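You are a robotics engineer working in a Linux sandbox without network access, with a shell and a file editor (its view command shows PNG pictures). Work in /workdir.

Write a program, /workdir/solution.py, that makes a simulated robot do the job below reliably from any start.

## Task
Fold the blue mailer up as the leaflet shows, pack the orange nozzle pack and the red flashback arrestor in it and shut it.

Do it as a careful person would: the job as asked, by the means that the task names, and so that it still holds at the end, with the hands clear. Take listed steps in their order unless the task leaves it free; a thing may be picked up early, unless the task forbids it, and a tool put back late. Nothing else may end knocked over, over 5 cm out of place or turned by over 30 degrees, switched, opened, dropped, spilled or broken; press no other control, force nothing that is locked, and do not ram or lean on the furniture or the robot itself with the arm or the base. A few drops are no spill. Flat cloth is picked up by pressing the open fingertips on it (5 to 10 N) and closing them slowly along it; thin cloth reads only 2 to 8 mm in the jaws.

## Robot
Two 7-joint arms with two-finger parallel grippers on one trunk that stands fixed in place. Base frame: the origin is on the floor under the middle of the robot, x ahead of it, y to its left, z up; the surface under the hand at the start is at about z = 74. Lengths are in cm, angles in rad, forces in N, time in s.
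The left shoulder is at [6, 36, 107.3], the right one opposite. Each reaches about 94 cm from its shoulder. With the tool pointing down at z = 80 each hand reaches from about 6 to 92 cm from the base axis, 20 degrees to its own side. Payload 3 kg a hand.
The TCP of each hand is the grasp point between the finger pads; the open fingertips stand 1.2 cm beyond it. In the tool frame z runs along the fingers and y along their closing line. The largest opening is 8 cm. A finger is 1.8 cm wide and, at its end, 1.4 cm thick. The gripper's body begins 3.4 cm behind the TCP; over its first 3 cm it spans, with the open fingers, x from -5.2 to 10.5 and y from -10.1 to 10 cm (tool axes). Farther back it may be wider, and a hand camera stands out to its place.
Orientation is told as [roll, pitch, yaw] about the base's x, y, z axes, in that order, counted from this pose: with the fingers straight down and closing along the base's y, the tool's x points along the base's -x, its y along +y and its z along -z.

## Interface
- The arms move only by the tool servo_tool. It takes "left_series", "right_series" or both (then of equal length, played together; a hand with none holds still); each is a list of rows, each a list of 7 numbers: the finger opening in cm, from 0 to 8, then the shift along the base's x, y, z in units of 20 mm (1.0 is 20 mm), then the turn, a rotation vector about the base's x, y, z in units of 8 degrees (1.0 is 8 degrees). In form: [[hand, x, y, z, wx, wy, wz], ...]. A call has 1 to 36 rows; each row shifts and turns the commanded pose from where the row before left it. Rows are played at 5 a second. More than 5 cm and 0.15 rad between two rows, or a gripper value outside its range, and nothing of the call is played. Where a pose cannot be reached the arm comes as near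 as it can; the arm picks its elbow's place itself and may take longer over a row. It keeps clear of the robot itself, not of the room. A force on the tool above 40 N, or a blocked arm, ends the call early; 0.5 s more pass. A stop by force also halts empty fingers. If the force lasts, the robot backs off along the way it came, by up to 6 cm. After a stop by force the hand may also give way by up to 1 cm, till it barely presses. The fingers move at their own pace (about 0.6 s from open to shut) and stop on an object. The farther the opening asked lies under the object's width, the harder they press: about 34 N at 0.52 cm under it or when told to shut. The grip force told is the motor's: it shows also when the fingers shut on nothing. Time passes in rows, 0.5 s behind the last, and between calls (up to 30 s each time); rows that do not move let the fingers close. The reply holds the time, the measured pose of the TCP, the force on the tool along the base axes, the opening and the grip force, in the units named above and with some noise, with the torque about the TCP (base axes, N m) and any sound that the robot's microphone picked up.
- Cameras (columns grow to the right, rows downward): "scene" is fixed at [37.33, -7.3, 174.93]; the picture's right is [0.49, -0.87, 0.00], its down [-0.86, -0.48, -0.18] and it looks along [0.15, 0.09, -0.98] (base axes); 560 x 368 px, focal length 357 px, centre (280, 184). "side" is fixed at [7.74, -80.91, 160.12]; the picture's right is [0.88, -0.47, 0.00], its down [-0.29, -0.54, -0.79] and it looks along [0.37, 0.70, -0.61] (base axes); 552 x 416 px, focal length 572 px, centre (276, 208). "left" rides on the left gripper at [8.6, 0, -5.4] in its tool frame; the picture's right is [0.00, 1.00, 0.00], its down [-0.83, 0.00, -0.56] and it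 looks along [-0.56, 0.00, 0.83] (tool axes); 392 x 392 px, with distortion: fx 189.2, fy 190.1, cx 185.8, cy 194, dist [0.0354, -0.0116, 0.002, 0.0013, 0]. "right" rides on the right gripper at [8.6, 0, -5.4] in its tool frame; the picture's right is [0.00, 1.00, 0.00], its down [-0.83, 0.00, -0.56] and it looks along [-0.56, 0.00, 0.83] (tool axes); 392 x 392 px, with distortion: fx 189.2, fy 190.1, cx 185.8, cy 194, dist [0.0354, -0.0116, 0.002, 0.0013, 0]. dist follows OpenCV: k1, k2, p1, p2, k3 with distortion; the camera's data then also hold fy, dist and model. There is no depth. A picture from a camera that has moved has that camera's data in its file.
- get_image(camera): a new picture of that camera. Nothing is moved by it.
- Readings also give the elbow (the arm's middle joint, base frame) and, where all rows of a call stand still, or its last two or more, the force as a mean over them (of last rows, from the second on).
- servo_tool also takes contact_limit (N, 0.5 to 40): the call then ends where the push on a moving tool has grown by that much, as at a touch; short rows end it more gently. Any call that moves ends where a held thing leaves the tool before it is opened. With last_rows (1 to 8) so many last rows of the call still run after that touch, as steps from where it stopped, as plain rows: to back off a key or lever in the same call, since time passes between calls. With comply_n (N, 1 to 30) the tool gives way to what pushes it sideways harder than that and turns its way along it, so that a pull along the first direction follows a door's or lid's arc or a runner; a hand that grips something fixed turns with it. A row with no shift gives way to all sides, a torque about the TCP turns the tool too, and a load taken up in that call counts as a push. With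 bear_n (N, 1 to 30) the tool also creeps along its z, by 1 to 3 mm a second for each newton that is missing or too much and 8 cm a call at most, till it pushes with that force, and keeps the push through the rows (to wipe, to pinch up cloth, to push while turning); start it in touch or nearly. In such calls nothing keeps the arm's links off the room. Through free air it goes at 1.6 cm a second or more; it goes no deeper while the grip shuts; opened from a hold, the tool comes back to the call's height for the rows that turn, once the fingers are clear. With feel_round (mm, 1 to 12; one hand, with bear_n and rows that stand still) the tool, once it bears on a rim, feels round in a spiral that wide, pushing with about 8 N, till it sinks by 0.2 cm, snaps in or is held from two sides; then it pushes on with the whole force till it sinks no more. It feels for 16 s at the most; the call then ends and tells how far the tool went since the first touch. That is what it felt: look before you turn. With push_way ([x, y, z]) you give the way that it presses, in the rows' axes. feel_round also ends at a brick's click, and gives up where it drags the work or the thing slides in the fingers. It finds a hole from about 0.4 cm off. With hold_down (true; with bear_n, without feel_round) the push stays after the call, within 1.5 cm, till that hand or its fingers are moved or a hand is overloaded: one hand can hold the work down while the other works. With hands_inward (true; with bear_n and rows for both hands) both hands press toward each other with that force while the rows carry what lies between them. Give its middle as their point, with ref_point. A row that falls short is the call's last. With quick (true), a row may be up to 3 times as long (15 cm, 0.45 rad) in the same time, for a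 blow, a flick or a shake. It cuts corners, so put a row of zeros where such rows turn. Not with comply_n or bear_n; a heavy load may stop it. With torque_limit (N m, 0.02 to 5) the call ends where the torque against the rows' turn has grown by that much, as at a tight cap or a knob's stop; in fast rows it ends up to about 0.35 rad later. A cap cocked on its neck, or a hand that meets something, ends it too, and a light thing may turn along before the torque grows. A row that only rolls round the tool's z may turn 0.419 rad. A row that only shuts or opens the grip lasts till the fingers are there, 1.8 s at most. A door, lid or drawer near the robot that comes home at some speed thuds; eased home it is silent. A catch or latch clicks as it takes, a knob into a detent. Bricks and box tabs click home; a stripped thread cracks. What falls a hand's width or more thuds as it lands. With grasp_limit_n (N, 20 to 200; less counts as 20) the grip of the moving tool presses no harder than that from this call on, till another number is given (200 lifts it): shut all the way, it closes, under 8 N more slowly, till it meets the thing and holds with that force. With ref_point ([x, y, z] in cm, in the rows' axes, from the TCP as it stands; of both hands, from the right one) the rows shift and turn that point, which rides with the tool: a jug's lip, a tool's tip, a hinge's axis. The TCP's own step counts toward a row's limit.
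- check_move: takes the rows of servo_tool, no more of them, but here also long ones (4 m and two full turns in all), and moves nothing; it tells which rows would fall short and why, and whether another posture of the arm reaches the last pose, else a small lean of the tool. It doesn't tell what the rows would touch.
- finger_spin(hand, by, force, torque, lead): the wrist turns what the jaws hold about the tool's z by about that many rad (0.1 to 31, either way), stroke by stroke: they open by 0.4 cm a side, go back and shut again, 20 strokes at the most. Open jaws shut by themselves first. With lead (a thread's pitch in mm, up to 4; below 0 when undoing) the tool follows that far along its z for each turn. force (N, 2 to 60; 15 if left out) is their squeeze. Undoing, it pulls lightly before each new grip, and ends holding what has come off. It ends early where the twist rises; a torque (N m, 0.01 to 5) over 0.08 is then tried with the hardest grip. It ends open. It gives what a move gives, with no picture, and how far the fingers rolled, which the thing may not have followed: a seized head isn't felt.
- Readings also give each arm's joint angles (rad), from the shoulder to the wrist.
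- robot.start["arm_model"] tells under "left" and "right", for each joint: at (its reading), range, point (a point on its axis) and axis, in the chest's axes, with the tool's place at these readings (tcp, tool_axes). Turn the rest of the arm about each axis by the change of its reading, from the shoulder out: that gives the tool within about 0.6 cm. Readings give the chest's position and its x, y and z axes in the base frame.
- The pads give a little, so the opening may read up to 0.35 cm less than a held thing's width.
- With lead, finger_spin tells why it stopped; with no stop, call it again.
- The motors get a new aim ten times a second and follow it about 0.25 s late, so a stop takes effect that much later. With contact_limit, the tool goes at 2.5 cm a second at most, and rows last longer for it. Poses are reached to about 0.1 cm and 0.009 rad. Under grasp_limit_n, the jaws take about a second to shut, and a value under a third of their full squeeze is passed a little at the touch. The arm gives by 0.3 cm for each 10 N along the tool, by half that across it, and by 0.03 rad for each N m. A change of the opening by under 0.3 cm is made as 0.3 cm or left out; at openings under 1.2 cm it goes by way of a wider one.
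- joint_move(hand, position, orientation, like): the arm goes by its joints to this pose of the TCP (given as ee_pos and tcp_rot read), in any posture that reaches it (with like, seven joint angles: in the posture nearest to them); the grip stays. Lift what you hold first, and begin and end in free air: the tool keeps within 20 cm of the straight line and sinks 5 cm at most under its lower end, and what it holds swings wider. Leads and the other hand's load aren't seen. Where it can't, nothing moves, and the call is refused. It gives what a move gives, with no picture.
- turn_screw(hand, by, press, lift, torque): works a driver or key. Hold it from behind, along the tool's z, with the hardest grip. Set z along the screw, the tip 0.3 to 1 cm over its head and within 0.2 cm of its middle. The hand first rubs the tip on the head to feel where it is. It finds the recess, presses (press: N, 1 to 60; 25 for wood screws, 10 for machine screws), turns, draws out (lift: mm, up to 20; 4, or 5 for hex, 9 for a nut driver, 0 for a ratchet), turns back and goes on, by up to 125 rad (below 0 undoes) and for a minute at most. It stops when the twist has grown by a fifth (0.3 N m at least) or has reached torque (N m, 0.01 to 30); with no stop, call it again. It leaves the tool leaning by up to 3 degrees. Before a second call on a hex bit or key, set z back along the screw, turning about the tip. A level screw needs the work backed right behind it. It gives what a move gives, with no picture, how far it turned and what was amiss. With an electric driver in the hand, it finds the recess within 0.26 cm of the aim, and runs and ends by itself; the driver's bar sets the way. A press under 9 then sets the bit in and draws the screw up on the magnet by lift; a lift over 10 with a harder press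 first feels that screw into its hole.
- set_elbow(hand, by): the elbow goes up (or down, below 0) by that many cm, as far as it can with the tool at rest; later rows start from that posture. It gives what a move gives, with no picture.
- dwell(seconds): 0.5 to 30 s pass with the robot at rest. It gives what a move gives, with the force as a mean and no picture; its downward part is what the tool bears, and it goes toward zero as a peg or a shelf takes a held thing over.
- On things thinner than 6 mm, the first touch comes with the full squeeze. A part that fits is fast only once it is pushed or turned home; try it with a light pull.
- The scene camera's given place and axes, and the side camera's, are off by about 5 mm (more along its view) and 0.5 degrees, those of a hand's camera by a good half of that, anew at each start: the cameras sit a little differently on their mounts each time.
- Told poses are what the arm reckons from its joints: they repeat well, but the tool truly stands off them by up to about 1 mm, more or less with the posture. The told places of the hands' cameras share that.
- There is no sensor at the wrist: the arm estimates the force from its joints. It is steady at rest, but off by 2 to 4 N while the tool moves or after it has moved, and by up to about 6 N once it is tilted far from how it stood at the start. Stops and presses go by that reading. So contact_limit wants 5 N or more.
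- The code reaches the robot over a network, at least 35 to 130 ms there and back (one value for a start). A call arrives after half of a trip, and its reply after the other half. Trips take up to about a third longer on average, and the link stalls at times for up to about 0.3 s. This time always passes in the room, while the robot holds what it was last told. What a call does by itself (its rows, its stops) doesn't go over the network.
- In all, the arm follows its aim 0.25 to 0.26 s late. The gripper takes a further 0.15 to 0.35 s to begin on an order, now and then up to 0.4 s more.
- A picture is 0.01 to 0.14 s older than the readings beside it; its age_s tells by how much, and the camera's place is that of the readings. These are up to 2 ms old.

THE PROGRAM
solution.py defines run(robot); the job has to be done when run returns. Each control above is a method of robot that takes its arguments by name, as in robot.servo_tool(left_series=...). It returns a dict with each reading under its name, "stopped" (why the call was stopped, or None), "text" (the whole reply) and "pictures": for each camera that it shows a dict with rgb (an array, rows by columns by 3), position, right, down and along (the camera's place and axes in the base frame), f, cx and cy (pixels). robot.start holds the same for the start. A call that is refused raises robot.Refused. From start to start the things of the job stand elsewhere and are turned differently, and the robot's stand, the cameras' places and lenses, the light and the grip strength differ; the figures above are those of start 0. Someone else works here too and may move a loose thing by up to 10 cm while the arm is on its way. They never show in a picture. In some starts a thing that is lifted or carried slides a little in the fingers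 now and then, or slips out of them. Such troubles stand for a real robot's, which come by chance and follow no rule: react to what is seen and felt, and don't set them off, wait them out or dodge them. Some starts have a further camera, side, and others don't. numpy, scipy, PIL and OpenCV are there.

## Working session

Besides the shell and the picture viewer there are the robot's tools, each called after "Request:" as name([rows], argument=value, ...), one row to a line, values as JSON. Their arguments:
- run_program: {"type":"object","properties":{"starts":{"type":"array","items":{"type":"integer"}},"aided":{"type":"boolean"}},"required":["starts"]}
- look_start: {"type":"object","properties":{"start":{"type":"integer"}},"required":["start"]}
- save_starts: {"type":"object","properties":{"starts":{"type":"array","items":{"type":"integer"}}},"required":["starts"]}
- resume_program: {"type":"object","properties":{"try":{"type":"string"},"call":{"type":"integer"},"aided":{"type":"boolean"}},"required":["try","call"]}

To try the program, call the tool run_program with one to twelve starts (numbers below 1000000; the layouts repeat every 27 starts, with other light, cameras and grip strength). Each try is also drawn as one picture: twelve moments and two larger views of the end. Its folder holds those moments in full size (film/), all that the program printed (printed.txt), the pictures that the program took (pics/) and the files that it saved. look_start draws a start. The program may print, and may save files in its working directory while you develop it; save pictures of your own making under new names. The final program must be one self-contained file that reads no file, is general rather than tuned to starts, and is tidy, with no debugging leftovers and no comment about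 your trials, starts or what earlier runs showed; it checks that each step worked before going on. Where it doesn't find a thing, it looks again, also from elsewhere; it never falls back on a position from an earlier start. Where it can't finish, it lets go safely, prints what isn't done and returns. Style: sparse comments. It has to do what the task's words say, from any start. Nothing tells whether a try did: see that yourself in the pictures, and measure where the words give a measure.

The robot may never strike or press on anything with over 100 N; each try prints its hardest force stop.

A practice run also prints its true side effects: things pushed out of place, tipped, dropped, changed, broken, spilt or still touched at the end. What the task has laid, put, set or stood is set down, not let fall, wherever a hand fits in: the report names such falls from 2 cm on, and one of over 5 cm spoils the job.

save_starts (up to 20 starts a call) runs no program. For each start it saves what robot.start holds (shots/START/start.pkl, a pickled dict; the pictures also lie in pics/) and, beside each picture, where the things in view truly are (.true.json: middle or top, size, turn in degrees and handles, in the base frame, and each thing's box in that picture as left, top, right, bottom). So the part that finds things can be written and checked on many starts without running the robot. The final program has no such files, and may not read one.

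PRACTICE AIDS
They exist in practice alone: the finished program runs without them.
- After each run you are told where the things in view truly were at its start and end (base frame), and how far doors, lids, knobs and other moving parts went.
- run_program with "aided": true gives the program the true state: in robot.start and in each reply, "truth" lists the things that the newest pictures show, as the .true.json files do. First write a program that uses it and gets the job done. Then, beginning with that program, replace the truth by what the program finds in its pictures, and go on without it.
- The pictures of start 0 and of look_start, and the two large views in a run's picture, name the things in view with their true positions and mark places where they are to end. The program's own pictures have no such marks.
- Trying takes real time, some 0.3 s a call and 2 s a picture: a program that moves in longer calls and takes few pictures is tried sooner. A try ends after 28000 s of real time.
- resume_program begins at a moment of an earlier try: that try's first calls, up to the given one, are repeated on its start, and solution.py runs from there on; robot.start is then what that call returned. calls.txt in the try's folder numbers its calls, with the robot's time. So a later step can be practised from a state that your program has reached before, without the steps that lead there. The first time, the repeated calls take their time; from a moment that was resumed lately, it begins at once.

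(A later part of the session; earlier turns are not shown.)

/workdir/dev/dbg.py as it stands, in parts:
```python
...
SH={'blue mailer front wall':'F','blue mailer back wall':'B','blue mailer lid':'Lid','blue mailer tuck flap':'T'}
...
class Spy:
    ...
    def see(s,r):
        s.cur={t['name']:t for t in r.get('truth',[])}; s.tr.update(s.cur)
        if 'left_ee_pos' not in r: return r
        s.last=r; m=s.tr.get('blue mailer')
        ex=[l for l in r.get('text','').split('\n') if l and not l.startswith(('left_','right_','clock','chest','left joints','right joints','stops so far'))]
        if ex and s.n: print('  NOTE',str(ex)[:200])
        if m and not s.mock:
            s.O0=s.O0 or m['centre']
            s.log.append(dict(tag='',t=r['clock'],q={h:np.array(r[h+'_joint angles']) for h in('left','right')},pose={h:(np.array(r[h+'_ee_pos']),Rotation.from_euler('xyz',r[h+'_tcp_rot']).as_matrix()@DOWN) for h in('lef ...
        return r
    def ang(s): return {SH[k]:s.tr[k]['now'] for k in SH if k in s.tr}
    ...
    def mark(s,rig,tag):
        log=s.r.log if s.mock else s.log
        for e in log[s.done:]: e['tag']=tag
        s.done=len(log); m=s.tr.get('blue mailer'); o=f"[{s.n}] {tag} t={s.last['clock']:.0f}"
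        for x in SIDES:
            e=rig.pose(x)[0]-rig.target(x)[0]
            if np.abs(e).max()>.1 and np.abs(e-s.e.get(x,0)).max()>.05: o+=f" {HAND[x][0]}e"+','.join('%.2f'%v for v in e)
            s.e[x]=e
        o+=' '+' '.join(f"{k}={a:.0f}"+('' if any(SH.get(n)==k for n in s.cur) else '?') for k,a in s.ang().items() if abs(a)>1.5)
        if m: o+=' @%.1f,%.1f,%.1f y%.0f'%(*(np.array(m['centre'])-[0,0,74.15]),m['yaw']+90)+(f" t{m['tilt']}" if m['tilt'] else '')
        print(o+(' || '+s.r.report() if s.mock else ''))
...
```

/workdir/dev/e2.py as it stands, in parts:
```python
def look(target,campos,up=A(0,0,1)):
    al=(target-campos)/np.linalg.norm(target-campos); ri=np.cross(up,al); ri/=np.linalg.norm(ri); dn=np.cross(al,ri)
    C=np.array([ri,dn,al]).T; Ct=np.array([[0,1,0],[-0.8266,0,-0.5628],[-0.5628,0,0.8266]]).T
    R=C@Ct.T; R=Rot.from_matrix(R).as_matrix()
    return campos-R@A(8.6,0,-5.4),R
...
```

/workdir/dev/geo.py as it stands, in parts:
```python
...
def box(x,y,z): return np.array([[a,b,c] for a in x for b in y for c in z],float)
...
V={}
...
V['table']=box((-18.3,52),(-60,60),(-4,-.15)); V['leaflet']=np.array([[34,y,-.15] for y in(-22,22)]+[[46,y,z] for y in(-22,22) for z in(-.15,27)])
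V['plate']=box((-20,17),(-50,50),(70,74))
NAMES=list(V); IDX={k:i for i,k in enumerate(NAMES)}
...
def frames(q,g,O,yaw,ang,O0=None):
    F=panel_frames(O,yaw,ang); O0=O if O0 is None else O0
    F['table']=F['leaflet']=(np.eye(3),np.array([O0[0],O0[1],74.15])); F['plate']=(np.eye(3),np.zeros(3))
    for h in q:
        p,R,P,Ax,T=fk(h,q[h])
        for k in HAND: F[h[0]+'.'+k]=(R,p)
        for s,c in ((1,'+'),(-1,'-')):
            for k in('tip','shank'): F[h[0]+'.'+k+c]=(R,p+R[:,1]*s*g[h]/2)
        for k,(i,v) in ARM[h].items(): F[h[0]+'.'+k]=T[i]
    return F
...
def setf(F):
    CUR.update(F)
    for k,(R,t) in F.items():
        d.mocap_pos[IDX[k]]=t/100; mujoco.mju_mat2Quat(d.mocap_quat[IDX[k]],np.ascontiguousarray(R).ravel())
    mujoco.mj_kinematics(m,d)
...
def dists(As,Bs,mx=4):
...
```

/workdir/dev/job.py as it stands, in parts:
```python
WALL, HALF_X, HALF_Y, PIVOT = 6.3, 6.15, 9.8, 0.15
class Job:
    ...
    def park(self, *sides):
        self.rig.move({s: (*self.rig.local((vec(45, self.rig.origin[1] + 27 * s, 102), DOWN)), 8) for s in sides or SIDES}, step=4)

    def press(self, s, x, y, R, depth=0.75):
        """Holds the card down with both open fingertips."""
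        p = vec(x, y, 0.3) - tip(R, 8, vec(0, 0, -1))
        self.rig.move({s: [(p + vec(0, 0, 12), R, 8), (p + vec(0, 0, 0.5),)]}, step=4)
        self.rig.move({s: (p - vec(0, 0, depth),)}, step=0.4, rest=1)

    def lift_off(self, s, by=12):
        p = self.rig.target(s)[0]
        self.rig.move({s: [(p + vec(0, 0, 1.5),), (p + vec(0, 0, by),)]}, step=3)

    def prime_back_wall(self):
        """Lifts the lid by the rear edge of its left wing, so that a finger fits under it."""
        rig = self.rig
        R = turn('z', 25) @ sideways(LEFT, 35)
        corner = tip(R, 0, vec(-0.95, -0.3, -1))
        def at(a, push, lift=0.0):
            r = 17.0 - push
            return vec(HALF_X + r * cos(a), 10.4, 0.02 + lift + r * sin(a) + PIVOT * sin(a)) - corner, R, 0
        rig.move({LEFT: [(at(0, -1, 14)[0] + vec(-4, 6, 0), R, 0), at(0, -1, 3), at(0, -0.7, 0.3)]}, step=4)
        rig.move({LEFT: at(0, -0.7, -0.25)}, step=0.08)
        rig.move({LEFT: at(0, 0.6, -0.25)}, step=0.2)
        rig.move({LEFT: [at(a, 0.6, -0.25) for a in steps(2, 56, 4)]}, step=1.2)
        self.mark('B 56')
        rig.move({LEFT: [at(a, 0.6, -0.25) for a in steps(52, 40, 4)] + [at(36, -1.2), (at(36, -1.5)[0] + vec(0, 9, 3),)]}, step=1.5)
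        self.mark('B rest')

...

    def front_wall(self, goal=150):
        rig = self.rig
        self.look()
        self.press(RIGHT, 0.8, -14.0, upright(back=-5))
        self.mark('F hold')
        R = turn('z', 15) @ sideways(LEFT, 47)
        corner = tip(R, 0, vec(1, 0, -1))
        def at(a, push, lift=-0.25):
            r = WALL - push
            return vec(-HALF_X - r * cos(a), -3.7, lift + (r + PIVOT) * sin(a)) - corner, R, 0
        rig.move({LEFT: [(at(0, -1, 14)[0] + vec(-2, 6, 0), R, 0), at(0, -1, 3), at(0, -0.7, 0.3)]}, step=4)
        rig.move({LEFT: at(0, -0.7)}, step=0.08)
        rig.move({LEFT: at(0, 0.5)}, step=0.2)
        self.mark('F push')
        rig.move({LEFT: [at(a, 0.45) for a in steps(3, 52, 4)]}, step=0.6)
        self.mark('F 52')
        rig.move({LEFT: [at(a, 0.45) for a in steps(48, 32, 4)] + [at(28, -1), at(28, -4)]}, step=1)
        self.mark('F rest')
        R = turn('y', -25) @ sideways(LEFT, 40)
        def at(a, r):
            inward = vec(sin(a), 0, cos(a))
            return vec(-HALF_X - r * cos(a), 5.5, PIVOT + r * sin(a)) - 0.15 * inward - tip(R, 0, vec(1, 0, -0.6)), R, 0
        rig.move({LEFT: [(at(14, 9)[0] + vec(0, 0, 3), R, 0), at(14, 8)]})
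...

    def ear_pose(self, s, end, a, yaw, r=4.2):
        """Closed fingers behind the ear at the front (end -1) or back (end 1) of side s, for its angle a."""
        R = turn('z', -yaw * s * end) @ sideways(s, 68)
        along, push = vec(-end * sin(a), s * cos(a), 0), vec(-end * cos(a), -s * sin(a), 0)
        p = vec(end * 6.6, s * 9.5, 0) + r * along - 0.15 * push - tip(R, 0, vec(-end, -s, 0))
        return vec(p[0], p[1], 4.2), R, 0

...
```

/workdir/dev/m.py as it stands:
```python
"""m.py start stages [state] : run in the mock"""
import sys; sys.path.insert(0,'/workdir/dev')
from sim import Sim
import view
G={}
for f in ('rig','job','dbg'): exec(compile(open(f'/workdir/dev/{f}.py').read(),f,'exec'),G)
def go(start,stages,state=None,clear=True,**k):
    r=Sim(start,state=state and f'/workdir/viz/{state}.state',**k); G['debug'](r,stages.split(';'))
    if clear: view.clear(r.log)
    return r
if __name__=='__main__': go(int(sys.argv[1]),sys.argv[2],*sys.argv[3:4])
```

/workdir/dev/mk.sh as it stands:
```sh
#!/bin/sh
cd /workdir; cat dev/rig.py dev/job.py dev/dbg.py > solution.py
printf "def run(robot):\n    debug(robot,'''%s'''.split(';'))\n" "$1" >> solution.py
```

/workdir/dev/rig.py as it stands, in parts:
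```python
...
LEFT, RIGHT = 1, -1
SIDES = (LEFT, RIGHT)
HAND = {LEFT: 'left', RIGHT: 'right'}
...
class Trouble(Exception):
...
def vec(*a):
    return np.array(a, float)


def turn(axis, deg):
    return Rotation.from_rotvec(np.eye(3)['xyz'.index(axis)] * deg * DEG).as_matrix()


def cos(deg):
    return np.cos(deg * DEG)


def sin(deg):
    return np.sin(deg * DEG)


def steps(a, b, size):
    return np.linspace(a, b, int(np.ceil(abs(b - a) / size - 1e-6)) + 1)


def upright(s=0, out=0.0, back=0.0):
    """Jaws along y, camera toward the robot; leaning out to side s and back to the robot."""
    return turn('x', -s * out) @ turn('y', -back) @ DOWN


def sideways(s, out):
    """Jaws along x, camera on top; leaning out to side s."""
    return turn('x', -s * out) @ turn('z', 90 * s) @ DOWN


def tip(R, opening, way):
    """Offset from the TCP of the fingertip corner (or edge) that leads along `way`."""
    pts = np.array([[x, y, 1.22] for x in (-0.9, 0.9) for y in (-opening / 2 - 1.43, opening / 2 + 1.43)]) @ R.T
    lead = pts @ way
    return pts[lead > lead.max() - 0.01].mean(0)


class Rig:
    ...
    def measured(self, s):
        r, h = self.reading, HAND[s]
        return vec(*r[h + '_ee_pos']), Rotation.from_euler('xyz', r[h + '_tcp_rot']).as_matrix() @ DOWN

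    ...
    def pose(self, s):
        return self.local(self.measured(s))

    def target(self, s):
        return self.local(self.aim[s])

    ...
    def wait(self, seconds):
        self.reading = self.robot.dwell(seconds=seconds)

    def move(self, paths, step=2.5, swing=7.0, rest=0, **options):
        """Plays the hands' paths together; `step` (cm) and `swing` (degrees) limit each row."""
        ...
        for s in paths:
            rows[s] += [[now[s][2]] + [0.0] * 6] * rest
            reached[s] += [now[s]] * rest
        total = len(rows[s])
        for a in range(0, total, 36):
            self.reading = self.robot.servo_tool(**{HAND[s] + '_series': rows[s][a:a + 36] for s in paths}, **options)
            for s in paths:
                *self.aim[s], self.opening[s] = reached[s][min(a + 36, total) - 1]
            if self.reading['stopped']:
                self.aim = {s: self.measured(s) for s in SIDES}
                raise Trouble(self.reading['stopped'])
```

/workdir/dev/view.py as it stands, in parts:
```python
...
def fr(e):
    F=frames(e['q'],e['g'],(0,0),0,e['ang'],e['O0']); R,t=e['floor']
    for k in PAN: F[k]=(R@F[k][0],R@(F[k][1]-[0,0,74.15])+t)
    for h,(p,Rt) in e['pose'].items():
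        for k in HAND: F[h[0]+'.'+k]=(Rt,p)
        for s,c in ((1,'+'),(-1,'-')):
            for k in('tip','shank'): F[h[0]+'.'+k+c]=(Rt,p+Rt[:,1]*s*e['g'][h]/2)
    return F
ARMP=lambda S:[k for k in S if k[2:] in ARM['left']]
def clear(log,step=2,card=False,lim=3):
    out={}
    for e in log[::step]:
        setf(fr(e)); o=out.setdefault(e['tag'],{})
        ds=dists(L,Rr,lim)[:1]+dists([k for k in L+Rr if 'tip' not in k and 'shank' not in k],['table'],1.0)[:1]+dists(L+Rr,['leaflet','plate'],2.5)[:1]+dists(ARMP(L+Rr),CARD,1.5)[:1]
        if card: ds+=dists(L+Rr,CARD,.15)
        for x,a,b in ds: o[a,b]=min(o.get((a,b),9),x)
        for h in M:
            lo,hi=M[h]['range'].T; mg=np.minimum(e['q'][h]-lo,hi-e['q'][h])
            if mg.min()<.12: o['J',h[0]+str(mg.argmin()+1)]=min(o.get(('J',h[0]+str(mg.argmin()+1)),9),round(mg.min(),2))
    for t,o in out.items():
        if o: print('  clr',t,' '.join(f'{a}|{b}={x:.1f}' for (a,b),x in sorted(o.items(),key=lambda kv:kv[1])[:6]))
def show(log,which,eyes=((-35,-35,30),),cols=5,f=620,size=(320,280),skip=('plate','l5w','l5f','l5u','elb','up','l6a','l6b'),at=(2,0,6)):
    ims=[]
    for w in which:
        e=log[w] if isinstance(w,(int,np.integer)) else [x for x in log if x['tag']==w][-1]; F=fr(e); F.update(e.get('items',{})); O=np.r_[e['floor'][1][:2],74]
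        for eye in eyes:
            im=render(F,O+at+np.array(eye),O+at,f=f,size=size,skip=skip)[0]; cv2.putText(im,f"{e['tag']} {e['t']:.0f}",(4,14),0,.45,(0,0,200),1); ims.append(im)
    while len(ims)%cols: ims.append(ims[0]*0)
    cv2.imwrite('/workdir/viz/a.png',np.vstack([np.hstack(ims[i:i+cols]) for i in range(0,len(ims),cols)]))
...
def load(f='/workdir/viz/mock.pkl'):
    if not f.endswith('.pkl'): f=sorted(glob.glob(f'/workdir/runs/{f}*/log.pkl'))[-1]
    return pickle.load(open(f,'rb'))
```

```bash
cd /workdir; python3 - <<'E'
s=open('dev/job.py').read()
s=s[:s.index("    def ear_pose")]+'''    def ear_pose(self, s, end, a, r=4.3):
        """Closed fingers behind the ear at the front (end -1) or back (end 1) of side s, for its angle a."""
        yaw = np.interp(a, (20, 120), (0, 35 if end < 0 else 70))
        R = turn('z', s * yaw) @ sideways(s, np.interp(a, (20, 120), (42, 25)))
        along, push = vec(-end * sin(a), s * cos(a), 0), vec(-end * cos(a), -s * sin(a), 0)
        corners = np.array([[x, y, z] for x in (-0.9, 0.9) for y in (-1.43, 1.43) for z in (0, 1.22)]) @ R.T
        hinge = vec(end * np.interp(a, (60, 140), (6.6, 7.3)), s * 9.5, 5.1)
        p = hinge - (0.15 + (corners @ push).max()) * push + (r - corners[np.argmax(corners @ push)] @ along * min(1, abs(a) / 40)) * along
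        return p, R, 0

    def ear(self, s, end, goal=146):
        rig = self.rig
        at = lambda a: self.ear_pose(s, end, a)
        p, R, _ = at(-12)
        rig.move({s: [(p + vec(-4 * max(end, 0), 6 * s, 8), R, 0), (p + vec(0, 4 * s, 2),), (p,)]}, step=3)
        self.mark('E behind')
        rig.move({s: [at(a) for a in steps(0, 90, 10)]}, step=1)
        self.mark('E 90')
        rig.move({s: [at(a) for a in steps(100, goal, 10)]}, step=1)
        self.mark('E over')
        rig.wait(5)
        rig.move({s: [at(a) for a in steps(goal, 80, 12)] + [(at(80)[0] + vec(-2, 3 * s, 7),)]}, step=1.5)
        self.mark('E free')

    def ears(self, s):
        self.look()
        self.press(-s, 0, -s * 19, sideways(-s, 30))
        self.mark('E hold')
        self.ear(s, -1)
        self.ear(s, 1)
        self.lift_off(-s)
        self.park()
        self.mark('parked')
'''
open('dev/job.py','w').write(s)
s=open('dev/view.py').read()
s=s.replace("+dists(ARMP(L+Rr),CARD,1.5)[:1]","+dists(ARMP(L+Rr),CARD,1.5)[:1]+dists(L+Rr,['zoneL','zoneR'],.5)[:1]").replace("if mg.min()<.12","if mg.min()<.04 and mg.argmin()!=6").replace("skip=('plate',","skip=('zoneL','zoneR','plate',")
open('dev/view.py','w').write(s)
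s=open('dev/geo.py').read()
s=s.replace("V['plate']=","V['zoneL']=box((0,15),(27,42),(0,1.9)); V['zoneR']=box((1,15),(-42,-24.5),(0,1.9))\nV['plate']=").replace("F['table']=F['leaflet']=","F['zoneL']=F['zoneR']=F['table']=F['leaflet']=")
open('dev/geo.py','w').write(s)
E
python3 dev/m.py 0 'ears(1);ears(-1)' front_wall | cut -c1-300 | sed -E 's/ [lr].tip[+-]\|[lr]I=[0-9.]+//g'
```

```text
[2] E hold t=88 re0.00,0.00,0.72 F=81 B=76 Lid=-25 @47.8,8.0,0.0 y-1 ||
[3] E behind t=92 F=81 B=76 Lid=-25 @47.8,8.0,0.0 y-1 ||
[4] E 90 t=95 le-0.08,0.07,0.19 re0.08,0.01,0.72 F=132 B=76 Lid=-24 lFe=2 rFe=-2 @49.3,7.9,0.0 y-5 || floor|lFe=20 floor|rFe=7 l.tip-|lFe=8 lO|lFe=30 rO|rFe=4
[5] E over t=97 F=125 B=76 Lid=-25 @49.3,7.9,0.0 y-5 || floor|lFe=12 floor|rFe=6 l.tip-|F=3 l.tip-|lFe=5 lO|lFe=11 rO|rFe=4
[7] E free t=101 F=81 B=76 Lid=-25 @49.5,7.9,0.0 y-6 || floor|lFe=7 floor|rFe=4 l.tip-|F=3 l.tip-|lFe=5 lO|lFe=8 rO|rFe=2.4
[8] E behind t=104 le0.38,1.21,0.62 re-0.06,-0.21,0.72 F=81 B=73 Lid=-25 lBe=-3 @49.5,7.6,0.0 y-6 || l.tip-|lBe=34
[9] E 90 t=108 re-0.02,-0.07,0.72 F=81 B=76 Lid=-24 @49.5,7.6,0.0 y-6 || l.cam|lW=0.6 l.tip-|lBe=32 lO|lBe=14 lO|lFe=4
[10] E over t=110 F=81 B=76 Lid=-25 @49.5,7.6,0.0 y-6 ||
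[12] E free t=114 F=81 B=76 Lid=-25 @49.5,7.6,0.0 y-6 ||
[14] parked t=120 F=81 B=76 Lid=-25 @49.5,7.6,0.0 y-6 || 
== done ears(1) calls 14
[16] E hold t=126 le0.00,-0.00,0.72 F=81 B=76 Lid=-25 @49.5,7.6,0.0 y-6 ||
[17] E behind t=130 F=81 B=76 Lid=-25 @49.5,7.6,0.0 y-6 ||
[18] E 90 t=133 le0.08,-0.01,0.72 re-0.08,-0.07,0.19 F=132 B=76 Lid=-24 lFe=-2 rFe=2 @51.0,7.5,0.0 y-2 || floor|lFe=7 floor|rFe=19 lO|lFe=5 r.tip+|rFe=8 rO|rFe=29
[19] E over t=135 F=125 B=76 Lid=-25 @51.0,7.6,0.0 y-1 || floor|lFe=6 floor|rFe=12 lO|lFe=4 r.tip+|F=3 r.tip+|rFe=5 rO|rFe=5
[21] E free t=140 F=81 B=76 Lid=-25 @51.2,7.5,0.0 y-1 || floor|lFe=4 floor|rFe=7 lO|lFe=2.6 r.tip+|F=4 r.tip+|rFe=4 rO|rFe=8
[22] E behind t=142 le-0.06,0.21,0.72 re0.39,-1.21,0.62 F=81 B=73 Lid=-25 rBe=-3 @51.2,7.8,0.0 y-1 || r.tip+|rBe=35
[23] E 90 t=146 le-0.02,0.07,0.72 F=81 B=76 Lid=-24 @51.2,7.8,0.0 y-1 || r.cam|rW=0.7 r.tip+|rBe=32 rO|rBe=14 rO|rFe=4
[24] E over t=148 F=81 B=76 Lid=-25 @51.2,7.8,0.0 y-1 ||
[26] E free t=152 F=81 B=76 Lid=-25 @51.2,7.8,0.0 y-1 ||
[28] parked t=158 F=81 B=76 Lid=-25 @51.2,7.8,0.0 y-1 || REACH|right=27
== done ears(-1) calls 28
  clr E over J|r5=0.0
  clr E free J|r5=0.0
  clr parked J|r6=0.0 J|r5=0.0
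```

```bash
cd /workdir; python3 - <<'E'
s=open('dev/job.py').read()
a=s.index("    def ear_pose"); b=s.index("    def ear(self")
s=s[:a]+'''    def ear_pose(self, s, end, a):
        """Closed fingers behind the ear at the front (end -1) or back (end 1) of side s, for its angle a."""
        yaw = np.interp(a, (30, 120), (0, 35 if end < 0 else 70))
        R = turn('z', s * yaw) @ sideways(s, np.interp(a, (30, 120), (42, 25)))
        along, push = vec(-end * sin(a), s * cos(a), 0), vec(-end * cos(a), -s * sin(a), 0)
        lead = tip(R, 0, vec(-end, -s, 0) if a < 30 else push)
        p = vec(end * np.interp(a, (40, 140), (6.4, 7.3)), s * 9.5, 0) + np.interp(a, (40, 80), (4.9, 4.2)) * along - 0.15 * push - lead
        return vec(p[0], p[1], np.interp(a, (35, 75), (2.6, 5.1))), R, 0

'''+s[b:]
s=s.replace("p, R, _ = at(-12)","p, R, _ = at(-14)")
open('dev/job.py','w').write(s)
E
python3 dev/m.py 0 'ears(1);ears(-1)' front_wall | cut -c1-300 | sed -E 's/ [lr].tip[+-]\|[lr]I=[0-9.]+//g'
```

```text
[2] E hold t=88 re0.00,0.00,0.72 F=81 B=76 Lid=-25 @47.8,8.0,0.0 y-1 ||
[3] E behind t=92 F=81 B=76 Lid=-25 @47.8,8.0,0.0 y-1 ||
[4] E 90 t=96 F=88 B=76 Lid=-25 lFe=85 rO=2 @47.9,8.0,0.8 y-1 t3 || l.tip+|lFe=1.9 l.tip-|lFe=1.3 rO|rFe=0.3
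[5] E over t=97 F=74 B=76 Lid=-24 lFe=152 @47.8,8.0,0.0 y-1 || l.shank+|lFe=5 l.tip+|lFe=1.5 rO|rBe=0.6 rO|rFe=0.9
[7] E free t=102 F=81 B=76 Lid=-25 lFe=89 @47.8,8.0,0.0 y-1 || l.shank+|lFe=1.8 l.tip+|lFe=1.2
[8] E behind t=104 F=81 B=76 Lid=-25 lFe=89 @47.8,8.0,0.0 y-1 ||
[9] E 90 t=108 F=81 B=67 Lid=-25 lFe=89 lBe=87 rO=2 @47.8,8.0,0.3 y-1 t2 || l.tip+|lBe=1.1
[10] E over t=110 F=81 B=57 Lid=-25 lFe=89 lBe=134 @47.9,8.0,0.1 y-1 t1 || l.tip+|lBe=1.1
[12] E free t=115 F=81 B=76 Lid=-24 lFe=89 lBe=78 @48.0,7.9,0.0 y-1 || l.tip+|lBe=1.1
[14] parked t=121 F=81 B=76 Lid=-24 lFe=89 lBe=78 @48.0,7.9,0.0 y-1 || 
== done ears(1) calls 14
[16] E hold t=126 le0.00,-0.00,0.72 F=81 B=76 Lid=-24 lFe=89 lBe=78 @48.0,7.9,0.0 y-1 ||
[17] E behind t=131 F=81 B=76 Lid=-24 lFe=89 lBe=78 @48.0,7.9,0.0 y-1 ||
[18] E 90 t=134 F=89 B=76 Lid=-25 lFe=89 lBe=78 lO=3 rFe=85 @48.1,8.0,0.7 y-1 t4 || r.tip+|rFe=1.3 r.tip-|rFe=1.7
[19] E over t=136 F=68 B=76 Lid=-24 lFe=89 lBe=78 rFe=145 @48.0,8.0,0.1 y-1 || r.shank-|rFe=5 r.tip-|rFe=1.5
[21] E free t=140 F=82 B=76 Lid=-24 lFe=89 lBe=78 rFe=85 @47.9,8.0,0.0 y-2 || r.shank-|rFe=0.4 r.tip-|rFe=1.2
[22] E behind t=143 F=82 B=76 Lid=-24 lFe=89 lBe=78 rFe=85 @47.9,8.0,0.0 y-2 ||
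[23] E 90 t=147 F=82 B=67 Lid=-25 lFe=89 lBe=78 lO=2 rFe=85 rBe=87 @48.0,8.0,0.3 y-2 t2 || r.tip-|rBe=1.1
[24] E over t=149 F=82 B=57 Lid=-25 lFe=89 lBe=78 rFe=85 rBe=135 @48.1,8.0,0.2 y-1 t1 || r.tip-|rBe=1.1
[26] E free t=154 F=82 B=77 Lid=-24 lFe=89 lBe=78 rFe=85 rBe=78 @48.1,8.0,0.0 y-1 || r.tip-|rBe=1.1
[28] parked t=160 F=82 B=77 Lid=-24 lFe=89 lBe=78 rFe=85 rBe=78 @48.1,8.0,0.0 y-1 || REACH|right=27
== done ears(-1) calls 28
  clr parked J|r6=0.0 J|r5=0.0
```

```bash
cd /workdir; python3 - <<'E'
s=open('dev/job.py').read()
s=s.replace("def ear(self, s, end, goal=146):\n        rig = self.rig\n","def ear(self, s, end):\n        rig = self.rig\n        goal = 146 if end < 0 else 154\n")
s+='''
    def inner_finger(self, s, y, z, out, opening, pad=False):
        """Pose that puts the end of the inner finger (its back edge, or its pad's edge) at (y, z) on side s."""
        R = upright(s, out)
        return vec(0, s * y, z) - R @ vec(0, -s * (opening / 2 + (0 if pad else 1.43)), 1.22), R, opening

    def prime_side(self, s):
        rig = self.rig
        def at(a, push, lift=-0.25):
            r = 13.2 - push
            return self.inner_finger(s, HALF_Y + r * cos(a), lift + (r + PIVOT) * sin(a), 0, 0)
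        p, R, _ = at(0, -1.3, 12)
        rig.move({s: [(p, R, 0), at(0, -1.3, 3), at(0, -1, 0.3)]}, step=4)
        rig.move({s: at(0, -1)}, step=0.08)
        rig.move({s: at(0, 0.5)}, step=0.2)
        self.mark('S push')
        rig.move({s: [at(a, 0.5) for a in steps(3, 20, 3)]}, step=0.8)
        self.mark('S 20')
        rig.move({s: [at(a, 0.5) for a in steps(23, 44, 3)]}, step=0.8)
        self.mark('S 44')
        rig.move({s: [at(a, 0.5) for a in steps(40, 28, 4)] + [at(24, -1.5)]}, step=1.2)
        self.mark('S rest')

    def roll_side(self, s):
        rig = self.rig
        at = lambda a, r, g=0: self.inner_finger(s, HALF_Y + r * cos(a), PIVOT + r * sin(a), 27, g)
        rig.move({s: [at(12, 15), at(8, 14.2)]}, step=1.5)
        rig.move({s: [at(a, np.interp(a, (9, 40), (12.6, 11.4))) for a in steps(9, 56, 6)]}, step=1)
        self.mark('S 56')
        rig.move({s: [at(a, 11.4) for a in steps(62, 98, 6)]}, step=1)
        self.mark('S 98')
        at = lambda a, r, out, g, pad=False: self.inner_finger(s, 9.2 + r * cos(a), 6.6 + r * sin(a), out, g, pad)
        rig.move({s: [at(a, 4.9, 27, np.interp(a, (110, 150), (0, 5.5))) for a in steps(110, 150, 8)]}, step=0.8)
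        self.mark('S 150')
        rig.move({s: [at(a, 3.9, 27, 5.5, True) for a in steps(150, 190, 8)]}, step=0.8)
        self.mark('S 190')
        for b0, b1 in ((196, 220), (226, 244), (250, 262)):
            path = []
            for a in steps(b0, b1, 6):
                out = np.interp(a, (190, 255), (27, 0))
                path.append(at(a, 4.0, out, (0.85 - 4.0 * cos(a)) / cos(out), True))
            rig.move({s: path}, step=0.5, rest=1)
            self.mark(f'S {b1}')
        rig.move({s: (vec(0, s * 9.45, 3.7), upright(), 0)}, rest=4)
        self.mark('S pinch')
        rig.move({s: (None, None, 3)}, rest=3)
        self.mark('S open')
        self.lift_off(s)

    def side(self, s, first):
        self.look()
        if first:
            self.press(-s, 0, -s * 13.5, sideways(-s, 35))
        else:
            self.press(-s, -1, -s * 9.45, turn('z', -s * 30) @ sideways(-s, 42), z=6.6, opening=0)
        self.mark('S hold')
        self.prime_side(s)
        self.roll_side(s)
        self.lift_off(-s)
        self.park()
        self.mark('parked')
'''
s=s.replace("def press(self, s, x, y, R, depth=0.75):","def press(self, s, x, y, R, z=0.3, opening=8, depth=0.75):").replace("p = vec(x, y, 0.3) - tip(R, 8, vec(0, 0, -1))","p = vec(x, y, z) - tip(R, opening, vec(0, 0, -1))").replace("(p + vec(0, 0, 12), R, 8)","(p + vec(0, 0, 12), R, opening)")
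open('dev/job.py','w').write(s)
E
cat > dev/mm <<'E'
#!/bin/sh
cd /workdir; python3 dev/m.py "$@" | sed -E 's/ [lr]e-?0.0[0-9],-?0.0[0-9],0.7[0-9]//' | cut -c1-330
E
chmod +x dev/mm; dev/mm 0 'side(1,True)' ears
```

```text
[2] S hold t=165 F=82 B=77 Lid=-24 lFe=89 lBe=78 rFe=85 rBe=78 @48.1,8.0,0.0 y-1 || REACH|right=27 r.tip+|rO=11 r.tip-|rO=11
[5] S push t=171 le-0.00,0.37,0.25 F=82 B=77 Lid=-24 lFe=89 lBe=78 rFe=85 rBe=78 @48.1,8.0,0.0 y-1 || l.tip+|table=5 l.tip-|lI=2.7 l.tip-|table=12 r.tip+|rO=11 r.tip-|rO=11
[6] S 20 t=173 le-0.00,0.19,0.03 F=82 B=77 Lid=-24 lFe=89 lBe=78 lO=6 lT=16 lI=10 rFe=85 rBe=78 @48.1,8.0,0.0 y-1 || l.tip-|lI=9 r.tip+|rO=11 r.tip-|rO=11
[7] S 44 t=175 F=82 B=77 Lid=-24 lFe=89 lBe=78 lO=27 lT=22 lI=10 rFe=85 rBe=78 @48.1,8.0,0.0 y-1 || l.tip-|lI=4 r.tip+|rO=11 r.tip-|rO=11
[8] S rest t=177 F=82 B=77 Lid=-24 lFe=89 lBe=78 lO=11 lT=9 rFe=85 rBe=78 @48.1,8.0,0.0 y-1 || l.tip-|lI=4 r.tip+|rO=11 r.tip-|rO=11
[10] S 56 t=182 F=82 B=77 Lid=-24 lFe=89 lBe=78 lO=46 lT=18 lI=6 rFe=85 rBe=78 @48.1,8.0,0.0 y-1 || l.body|pack=8 l.tip-|lI=1.3 r.tip+|rO=11 r.tip-|rO=11
[11] S 98 t=186 F=82 B=74 Lid=-25 lFe=90 lBe=89 lO=88 lT=18 lI=6 rFe=85 rBe=78 @48.1,8.0,0.0 y-1 || l.tip-|lI=1.2 lO|lBe=0.2 r.tip+|rO=11 r.tip-|rO=11
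[12] S 150 t=188 F=81 B=76 Lid=-25 lFe=97 lBe=99 lO=91 lT=46 lI=16 rFe=85 rBe=78 @48.1,8.0,0.0 y-1 || l.tip-|lI=2.7 lO|lBe=0.2 lO|lFe=2.6 lT|lBe=1.5 r.tip+|rO=11 r.tip-|rO=11
[13] S 190 t=189 le0.00,0.07,0.12 F=81 B=77 Lid=-24 lFe=103 lBe=102 lO=92 lT=50 lI=53 rFe=85 rBe=78 @48.1,7.9,0.0 y-1 || l.tip-|lI=4 lBe|lI=9 lO|lBe=0.7 lO|lFe=3 lT|lBe=2.6 r.tip+|rO=11 r.tip-|rO=11
[14] S 220 t=191 le0.00,-0.03,0.12 F=82 B=78 Lid=-24 lFe=90 lBe=89 lO=88 lT=45 lI=88 rFe=85 rBe=78 @48.1,7.9,0.0 y-1 || l.tip+|lO=0.7 l.tip-|lI=4 lBe|lI=20 lO|lBe=0.8 lO|lFe=2.4 lT|lBe=16 lT|lFe=0.3 r.tip+|rO=11 r.tip-|rO=11
[15] S 244 t=192 le0.00,-0.09,0.20 F=82 B=80 Lid=-24 lFe=90 lBe=90 lO=89 lT=46 lI=108 rFe=85 rBe=78 @48.1,7.9,0.0 y-1 || l.tip+|lO=4 l.tip-|lI=8 lBe|lI=59 lFe|lI=5 lO|lBe=1.0 lO|lFe=1.9 lT|lBe=68 lT|lFe=2.2 r.tip+|rO=11 r.tip-|rO=11
[16] S 262 t=194 F=83 B=82 Lid=-24 lFe=90 lBe=90 lO=89 lT=53 lI=118 rFe=85 rBe=78 @48.1,8.0,0.0 y-1 || l.tip+|lO=9 l.tip-|lI=11 lBe|lI=81 lFe|lI=20 lO|lFe=4 lT|lBe=118 lT|lFe=23 r.tip+|rO=11 r.tip-|rO=11
  NOTE ['a click']
[17] S pinch t=195 le0.00,0.04,0.17 F=87 B=87 Lid=-24 lFe=90 lBe=90 lO=89 lT=91 lI=91 rFe=85 rBe=78 @48.1,7.9,0.0 y-1 || l.tip+|lO=43 l.tip-|lI=40 lBe|lI=16 lFe|lI=11 lO|lBe=0.3 lO|lFe=7 lT|lBe=178 lT|lFe=108 r.tip+|rO=11 r.tip-|rO=11
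[18] S open t=196 F=87 B=87 Lid=-24 lFe=90 lBe=90 lO=89 lT=90 lI=90 rFe=85 rBe=78 @48.1,7.9,0.0 y-1 || lT|lBe=2.1 lT|lFe=0.9 r.tip+|rO=11 r.tip-|rO=11
[21] parked t=203 F=87 B=87 Lid=-24 lFe=91 lBe=90 lO=90 lT=90 lI=90 rFe=85 rBe=78 @48.1,7.9,0.0 y-1 || REACH|right=27 lO|lBe=0.4 lT|lBe=1.0 lT|lFe=0.6 r.tip+|rO=11 r.tip-|rO=11
== done side(1,True) calls 21
  clr S hold J|r5=0.0
  clr S push l.shank+|zoneL=-0.0 J|r5=0.0 l.tip+|zoneL=0.1
  clr S 20 J|r5=0.0
  clr S 44 J|r5=0.0
  clr S rest J|r5=0.0
  clr S 56 l.body|zoneL=-0.6 J|r5=0.0
  clr S 98 J|r5=0.0
  clr S 150 J|r5=0.0
  clr S 190 J|r5=0.0
  clr S 220 J|r5=0.0
  clr S 244 J|r5=0.0
  clr S 262 J|r5=0.0
  clr S pinch J|r5=0.0
  clr S open J|r5=0.0
  clr parked J|r5=0.0
```

```bash
cd /workdir; python3 - <<'E'
s=open('dev/job.py').read()
s=s.replace("PIVOT + r * sin(a), 27, g)\n        rig.move({s: [at(12, 15), at(8, 14.2)]}","PIVOT + r * sin(a), np.interp(a, (9, 27), (17, 27)), g)\n        rig.move({s: [at(12, 15), at(8, 14.2)]}")
s=s.replace("goal=146):\n        rig = self.rig\n        R = turn('y', 20)","goal=150):\n        rig = self.rig\n        R = turn('y', 20)")
open('dev/job.py','w').write(s)
s=open('dev/dbg.py').read()
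s=s.replace("""        o+=' '+' '.join(f"{k}={a:.0f}"+('' if any(SH.get(n)==k for n in s.cur) else '?') for k,a in s.ang().items() if abs(a)>1.5)
        if m: o+=' @%.1f,%.1f,%.1f y%.0f'%(*(np.array(m['centre'])-[0,0,74.15]),m['yaw']+90)+(f" t{m['tilt']}" if m['tilt'] else '')""","""        ch={k:a for k,a in s.ang().items() if abs(a-s.shown.get(k,0))>1.5 or (tag=='parked' and abs(a)>1.5)}; s.shown.update(ch)
        o+=' '+' '.join(f"{k}={a:.0f}"+('' if any(SH.get(n)==k for n in s.cur) else '?') for k,a in ch.items())
        w=' @%.1f,%.1f,%.1f y%.0f'%(*(np.array(m['centre'])-[0,0,74.15]),m['yaw']+90)+(f" t{m['tilt']}" if m['tilt'] else '')
        if w!=s.w: o+=w
        s.w=w""").replace("s.e={}; ","s.e={}; s.shown={}; s.w=''; ").replace("""o=f"[{s.n}] {tag} t={s.last['clock']:.0f}\"""","""o=f"[{s.n}] {tag}\"""")
open('dev/dbg.py','w').write(s)
E
sh dev/mk.sh 'back_wall;front_wall;ears(1);ears(-1);side(1,True);side(-1,False)'; python3 -m py_compile solution.py
```

```text
(no output)
```

Request:
run_program(starts=[0], aided=true)

```text
start 0: the program ran to its end; ended at 68 s after 23 calls; force stops 1, the hardest at 40 N; side effects: mailer right inner is still touched; picture: runs/022_start0/film.png
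truly, at the start (base frame, cm): blue mailer middle [47.5, 8.0, 74.1], turned -90.0 degrees; orange nozzle pack middle [52.2, 41.3, 74.9], turned 89.0 degrees; blue mailer inside top [47.9, 8.0, 74.3], turned -90.0 degrees; red flashback arrestor middle [57.6, -24.7, 75.0], turned -64.0 degrees; blue mailer left inner wall middle [47.5, 27.9, 74.1], turned to 0.0 degrees (shut 90.0, open 0.0); blue mailer left wall top middle [47.5, 24.5, 74.1], turned to 0.0 degrees (shut 90.0, open 0.0); blue mailer right wall top middle [47.5, -8.5, 74.1], turned to 0.0 degrees (shut 90.0, open 0.0); blue mailer right outer wall middle [47.5, -5.0, 74.1], turned to 0.0 degrees (shut 90.0, open 0.0); blue mailer right inner wall middle [47.5, -11.9, 74.1], turned to 0.0 degrees (shut 90.0, open 0.0); blue mailer left outer wall middle [47.5, 21.0, 74.1], turned to 0.0 degrees (shut 90.0, open 0.0); blue mailer left front ear middle [38.3, 20.3, 74.1], turned to -0.0 degrees (shut 90.0, open 0.0); blue mailer right back ear middle [56.7, -4.2, 74.1], turned to 0.0 degrees (shut 90.0, open 0.0); blue mailer right front ear middle [38.3, -4.2, 74.1], turned to -0.0 degrees (shut 90.0, open 0.0); blue mailer left back ear middle [56.7, 20.3, 74.1], turned to 0.0 degrees (shut 90.0, open 0.0); blue mailer back wall middle [56.8, 8.0, 74.1], turned to -0.0 degrees (shut 90.0, open 0.0); blue mailer front wall middle [38.2, 8.0, 74.1], turned to 0.0 degrees (shut 90.0, open 0.0)
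truly, at the end (base frame, cm): blue mailer middle [47.4, 8.1, 74.1], turned -90.0 degrees; orange nozzle pack middle [52.2, 41.3, 74.9], turned 89.0 degrees; blue mailer inside top [47.8, 8.1, 74.3], turned -90.0 degrees; red flashback arrestor middle [57.6, -24.7, 75.0], turned -64.0 degrees; blue mailer right outer wall middle [47.5, -4.9, 74.1], turned to 0.0 degrees (shut 90.0, open 0.0); blue mailer right wall top middle [47.5, -8.3, 74.1], turned to -0.1 degrees (shut 90.0, open 0.0); blue mailer right inner wall middle [47.6, -11.8, 74.1], turned to 0.1 degrees (shut 90.0, open 0.0); blue mailer front wall middle [38.2, 8.1, 74.2], turned to 0.2 degrees (shut 90.0, open 0.0); blue mailer right back ear middle [54.9, -4.0, 77.0], turned to -16.0 degrees (shut 90.0, open 0.0); blue mailer right front ear middle [38.3, -4.2, 74.2], turned to 0.0 degrees (shut 90.0, open 0.0); blue mailer right lid wing middle [58.0, -2.8, 85.4], turned to 0.0 degrees (shut 90.0, open 0.0); blue mailer back wall middle [54.1, 8.2, 77.3], turned to 81.5 degrees (shut 90.0, open 0.0); blue mailer left front ear middle [38.2, 20.3, 74.2], turned to 0.0 degrees (shut 90.0, open 0.0); blue mailer lid middle [57.9, 8.2, 85.3], turned to -25.8 degrees (shut 90.0, open 0.0); blue mailer left outer wall middle [47.4, 21.1, 74.1], turned to 0.0 degrees (shut 90.0, open 0.0); blue mailer left wall top middle [47.3, 24.6, 74.2], turned to -0.0 degrees (shut 90.0, open 0.0)
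truly, parts that move: blue mailer left inner wall turns from 90 (shut) to 0 (open) degrees: 0 at the start, 0 to 0 on the way, -0 at the end; blue mailer left wall top turns from 90 (shut) to 0 (open) degrees: 0 at the start, 0 to 0 on the way, -0 at the end; blue mailer right wall top turns from 90 (shut) to 0 (open) degrees: 0 at the start, -0.1 to 0 on the way, -0.1 at the end; blue mailer right outer wall turns from 90 (shut) to 0 (open) degrees: 0 at the start, 0 to 0.2 on the way, 0 at the end; blue mailer right inner wall turns from 90 (shut) to 0 (open) degrees: 0 at the start, 0 to 0.1 on the way, 0.1 at the end; blue mailer left outer wall turns from 90 (shut) to 0 (open) degrees: 0 at the start, 0 to 0 on the way, 0 at the end; blue mailer left front ear turns from 90 (shut) to 0 (open) degrees: -0 at the start, -0 to -0 on the way, 0 at the end; blue mailer right back ear turns from 90 (shut) to 0 (open) degrees: 0 at the start, -16 to 0 on the way, -16 at the end
[3] hold re-0.06,-0.08,0.73  @47.5,8.0,-0.1 y0
[7] B 56 le0.02,0.20,0.12 re-0.17,0.03,0.73 B=39 Lid=25 lW=9 @47.4,8.1,-0.1 y1
[8] B rest B=8 lW=1 @47.4,8.1,-0.1 y0
[9] B under le-0.09,0.12,0.04 Lid=6
[10] B scoop B=53 Lid=20 lW=8 @47.4,8.1,0.0 y0
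[11] B grip le0.11,0.08,0.18 B=62 Lid=10 lW=1 @47.4,8.1,-0.1 y0
[12] B 135 le-0.12,0.00,0.38 B=134 Lid=-38
[13] B over le-0.09,0.01,0.61 B=146 Lid=-50 lBe=-26
[17] B free le-0.15,-0.01,0.03 B=82 Lid=-26 lBe=-16 lW=-1 rBe=-16
[19] parked B=82? Lid=-26? lBe=-16 rBe=-16
== done back_wall calls 19
[21] F hold le-0.18,0.02,-0.07 re-0.03,-0.01,0.74 
  NOTE ['stopped in row 5 (left hand): the force on the tool passed its limit at 40 N (the readings are from after the stop); the commanded pose is now the measured one']
[23] TROUBLE  @47.4,8.1,0.0 y0
TROUBLE stopped in row 5 (left hand): the force on the tool passed its limit at 40 N (the readings are from after the stop); the commanded pose is now the mea
```

```bash
cd /workdir; python3 - <<'E'
import sys; sys.path.insert(0,'dev')
import view, numpy as np
from geo import *
np.set_printoptions(precision=2,suppress=True)
log=view.load('022')
for e in log[-2:]:
    print(e['t'],e['pose']['left'][0]-[47.4,8.1,74],e['q']['left'],e['q']['right'],e['g'])
    setf(view.fr(e)); print(dists(L,['table','leaflet','plate']+CARD+Rr,4)[:9])
view.show(log,[-1],eyes=((-45,10,35),(0,0.1,75),(-45,60,10)),cols=3,f=420,size=(400,340),skip=('zoneL','zoneR'),at=(-10,0,8))
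E
ls runs/022_start0/film
```

```text
66.3 [-14.7   -3.69   1.62] [ 0.4   0.43  0.33  2.59  2.55  0.63 -0.05] [ 0.49  0.54  0.12  2.27 -0.04  0.4   0.63] {'left': 0.0, 'right': 7.98}
[(0.13, 'l.tip+', 'table'), (0.13, 'l.tip-', 'table'), (0.74, 'l.tip-', 'F'), (0.94, 'l.blk', 'table'), (1.37, 'l.shank+', 'table'), (1.37, 'l.shank-', 'table'), (1.58, 'l.shank-', 'F'), (2.09, 'l.tip+', 'F'), (2.32, 'l.body', 'F')]
67.8 [-14.78  -3.65   1.49] [ 0.4   0.43  0.33  2.6   2.55  0.63 -0.05] [ 0.49  0.54  0.12  2.27 -0.04  0.4   0.63] {'left': 0.0, 'right': 8.01}
[(-0.0, 'l.tip+', 'table'), (-0.0, 'l.tip-', 'table'), (0.77, 'l.tip-', 'F'), (0.81, 'l.blk', 'table'), (1.24, 'l.shank+', 'table'), (1.24, 'l.shank-', 'table'), (1.49, 'l.shank-', 'F'), (2.09, 'l.body', 'F'), (2.11, 'l.tip+', 'F')]
00_0s.png
01_6s.png
02_11s.png
03_19s.png
04_25s.png
05_31s.png
06_37s.png
07_45s.png
08_51s.png
09_58s.png
10_66s.png
11_68s.png
```

View /workdir/viz/a.png

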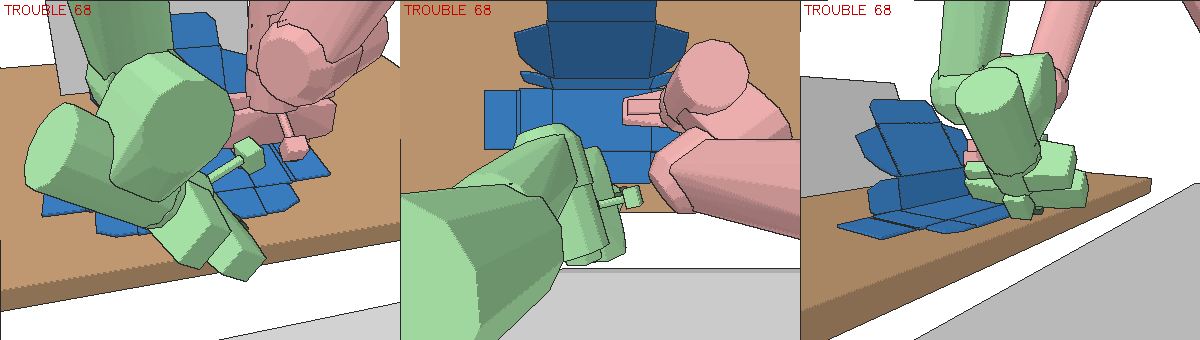

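```bash
cd /workdir; python3 - <<'E'
s=open('dev/rig.py').read()
s=s.replace("""            if self.reading['stopped']:
                self.aim = {s: self.measured(s) for s in SIDES}
                raise Trouble(self.reading['stopped'])
""","""            why = self.reading['stopped']
            if why and 'contact_limit' in options and 'passed its limit' not in why:
                self.aim.update({s: self.measured(s) for s in paths})
                return True
            if why:
                self.aim = {s: self.measured(s) for s in SIDES}
                raise Trouble(why)
        return False
""")
open('dev/rig.py','w').write(s)
s=open('dev/job.py').read()
s=s.replace("    def prime_back_wall","""    def land(self, s, p):
        \"\"\"Lowers the fingertip onto the table, where the hand's pose is about p; gives the height to add to p.\"\"\"
        rig = self.rig
        rig.move({s: (p + vec(0, 0, 0.45),)}, step=1, rest=1)
        lag = rig.target(s)[0] - rig.pose(s)[0]
        self.mark('near')
        if rig.move({s: (p + lag - vec(0, 0, 0.2),)}, step=0.05, rest=1, contact_limit=7):
            lag = rig.pose(s)[0] - p
        self.mark('landed %.2f %s' % (rig.pose(s)[0][2] - p[2], rig.reading[HAND[s] + '_wrist_force']))
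        return rig.target(s)[0][2] - p[2]

    def prime_back_wall""",1)
s=s.replace("""at(0, -1, 3), at(0, -0.7, 0.3)]}, step=4)
        rig.move({LEFT: at(0, -0.7, -0.25)}, step=0.08)
        rig.move({LEFT: at(0, 0.6, -0.25)}, step=0.2)""","""at(0, -1, 3)]}, step=4)
        dz = self.land(LEFT, at(0, -0.7)[0])
        rig.move({LEFT: at(0, 0.6, dz)}, step=0.2)
        self.mark('B push')""").replace("0.6, -0.25)","0.6, dz)").replace("0.02 + lift","lift")
s=s.replace("""at(0, -1, 3), at(0, -0.7, 0.3)]}, step=4)
        rig.move({LEFT: at(0, -0.7)}, step=0.08)
        rig.move({LEFT: at(0, 0.5)}, step=0.2)""","""at(0, -1, 3)]}, step=4)
        dz = self.land(LEFT, at(0, -0.7)[0])
        rig.move({LEFT: at(0, 0.5, dz)}, step=0.2)""").replace("at(a, 0.45)","at(a, 0.45, dz)").replace("lift=-0.25","lift=0.0")
s=s.replace("""at(0, -1.3, 3), at(0, -1, 0.3)]}, step=4)
        rig.move({s: at(0, -1)}, step=0.08)
        rig.move({s: at(0, 0.5)}, step=0.2)""","""at(0, -1.3, 3)]}, step=4)
        dz = self.land(s, at(0, -1)[0])
        rig.move({s: at(0, 0.5, dz)}, step=0.2)""").replace("at(a, 0.5)","at(a, 0.5, dz)")
open('dev/job.py','w').write(s)
s=open('dev/dbg.py').read()
s=s.replace("print('  NOTE',str(ex)[:200])","print('  NOTE',' '.join(ex)[:110])")
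open('dev/dbg.py','w').write(s)
E
sh dev/mk.sh 'front_wall;ears(1);ears(-1);side(1,True);side(-1,False)'; python3 -m py_compile solution.py; grep -n "dz" dev/job.py | cut -c1-120
```

```text
44:        dz = self.land(LEFT, at(0, -0.7)[0])
45:        rig.move({LEFT: at(0, 0.6, dz)}, step=0.2)
47:        rig.move({LEFT: [at(a, 0.6, dz) for a in steps(2, 56, 4)]}, step=1.2)
49:        rig.move({LEFT: [at(a, 0.6, dz) for a in steps(52, 40, 4)] + [at(36, -1.2), (at(36, -1.5)[0] + vec(0, 9, 3),)
104:        dz = self.land(LEFT, at(0, -0.7)[0])
105:        rig.move({LEFT: at(0, 0.5, dz)}, step=0.2)
107:        rig.move({LEFT: [at(a, 0.45, dz) for a in steps(3, 52, 4)]}, step=0.6)
109:        rig.move({LEFT: [at(a, 0.45, dz) for a in steps(48, 32, 4)] + [at(28, -1), at(28, -4)]}, step=1)
173:        dz = self.land(s, at(0, -1)[0])
174:        rig.move({s: at(0, 0.5, dz)}, step=0.2)
176:        rig.move({s: [at(a, 0.5, dz) for a in steps(3, 20, 3)]}, step=0.8)
178:        rig.move({s: [at(a, 0.5, dz) for a in steps(23, 44, 3)]}, step=0.8)
180:        rig.move({s: [at(a, 0.5, dz) for a in steps(40, 28, 4)] + [at(24, -1.5)]}, step=1.2)
```

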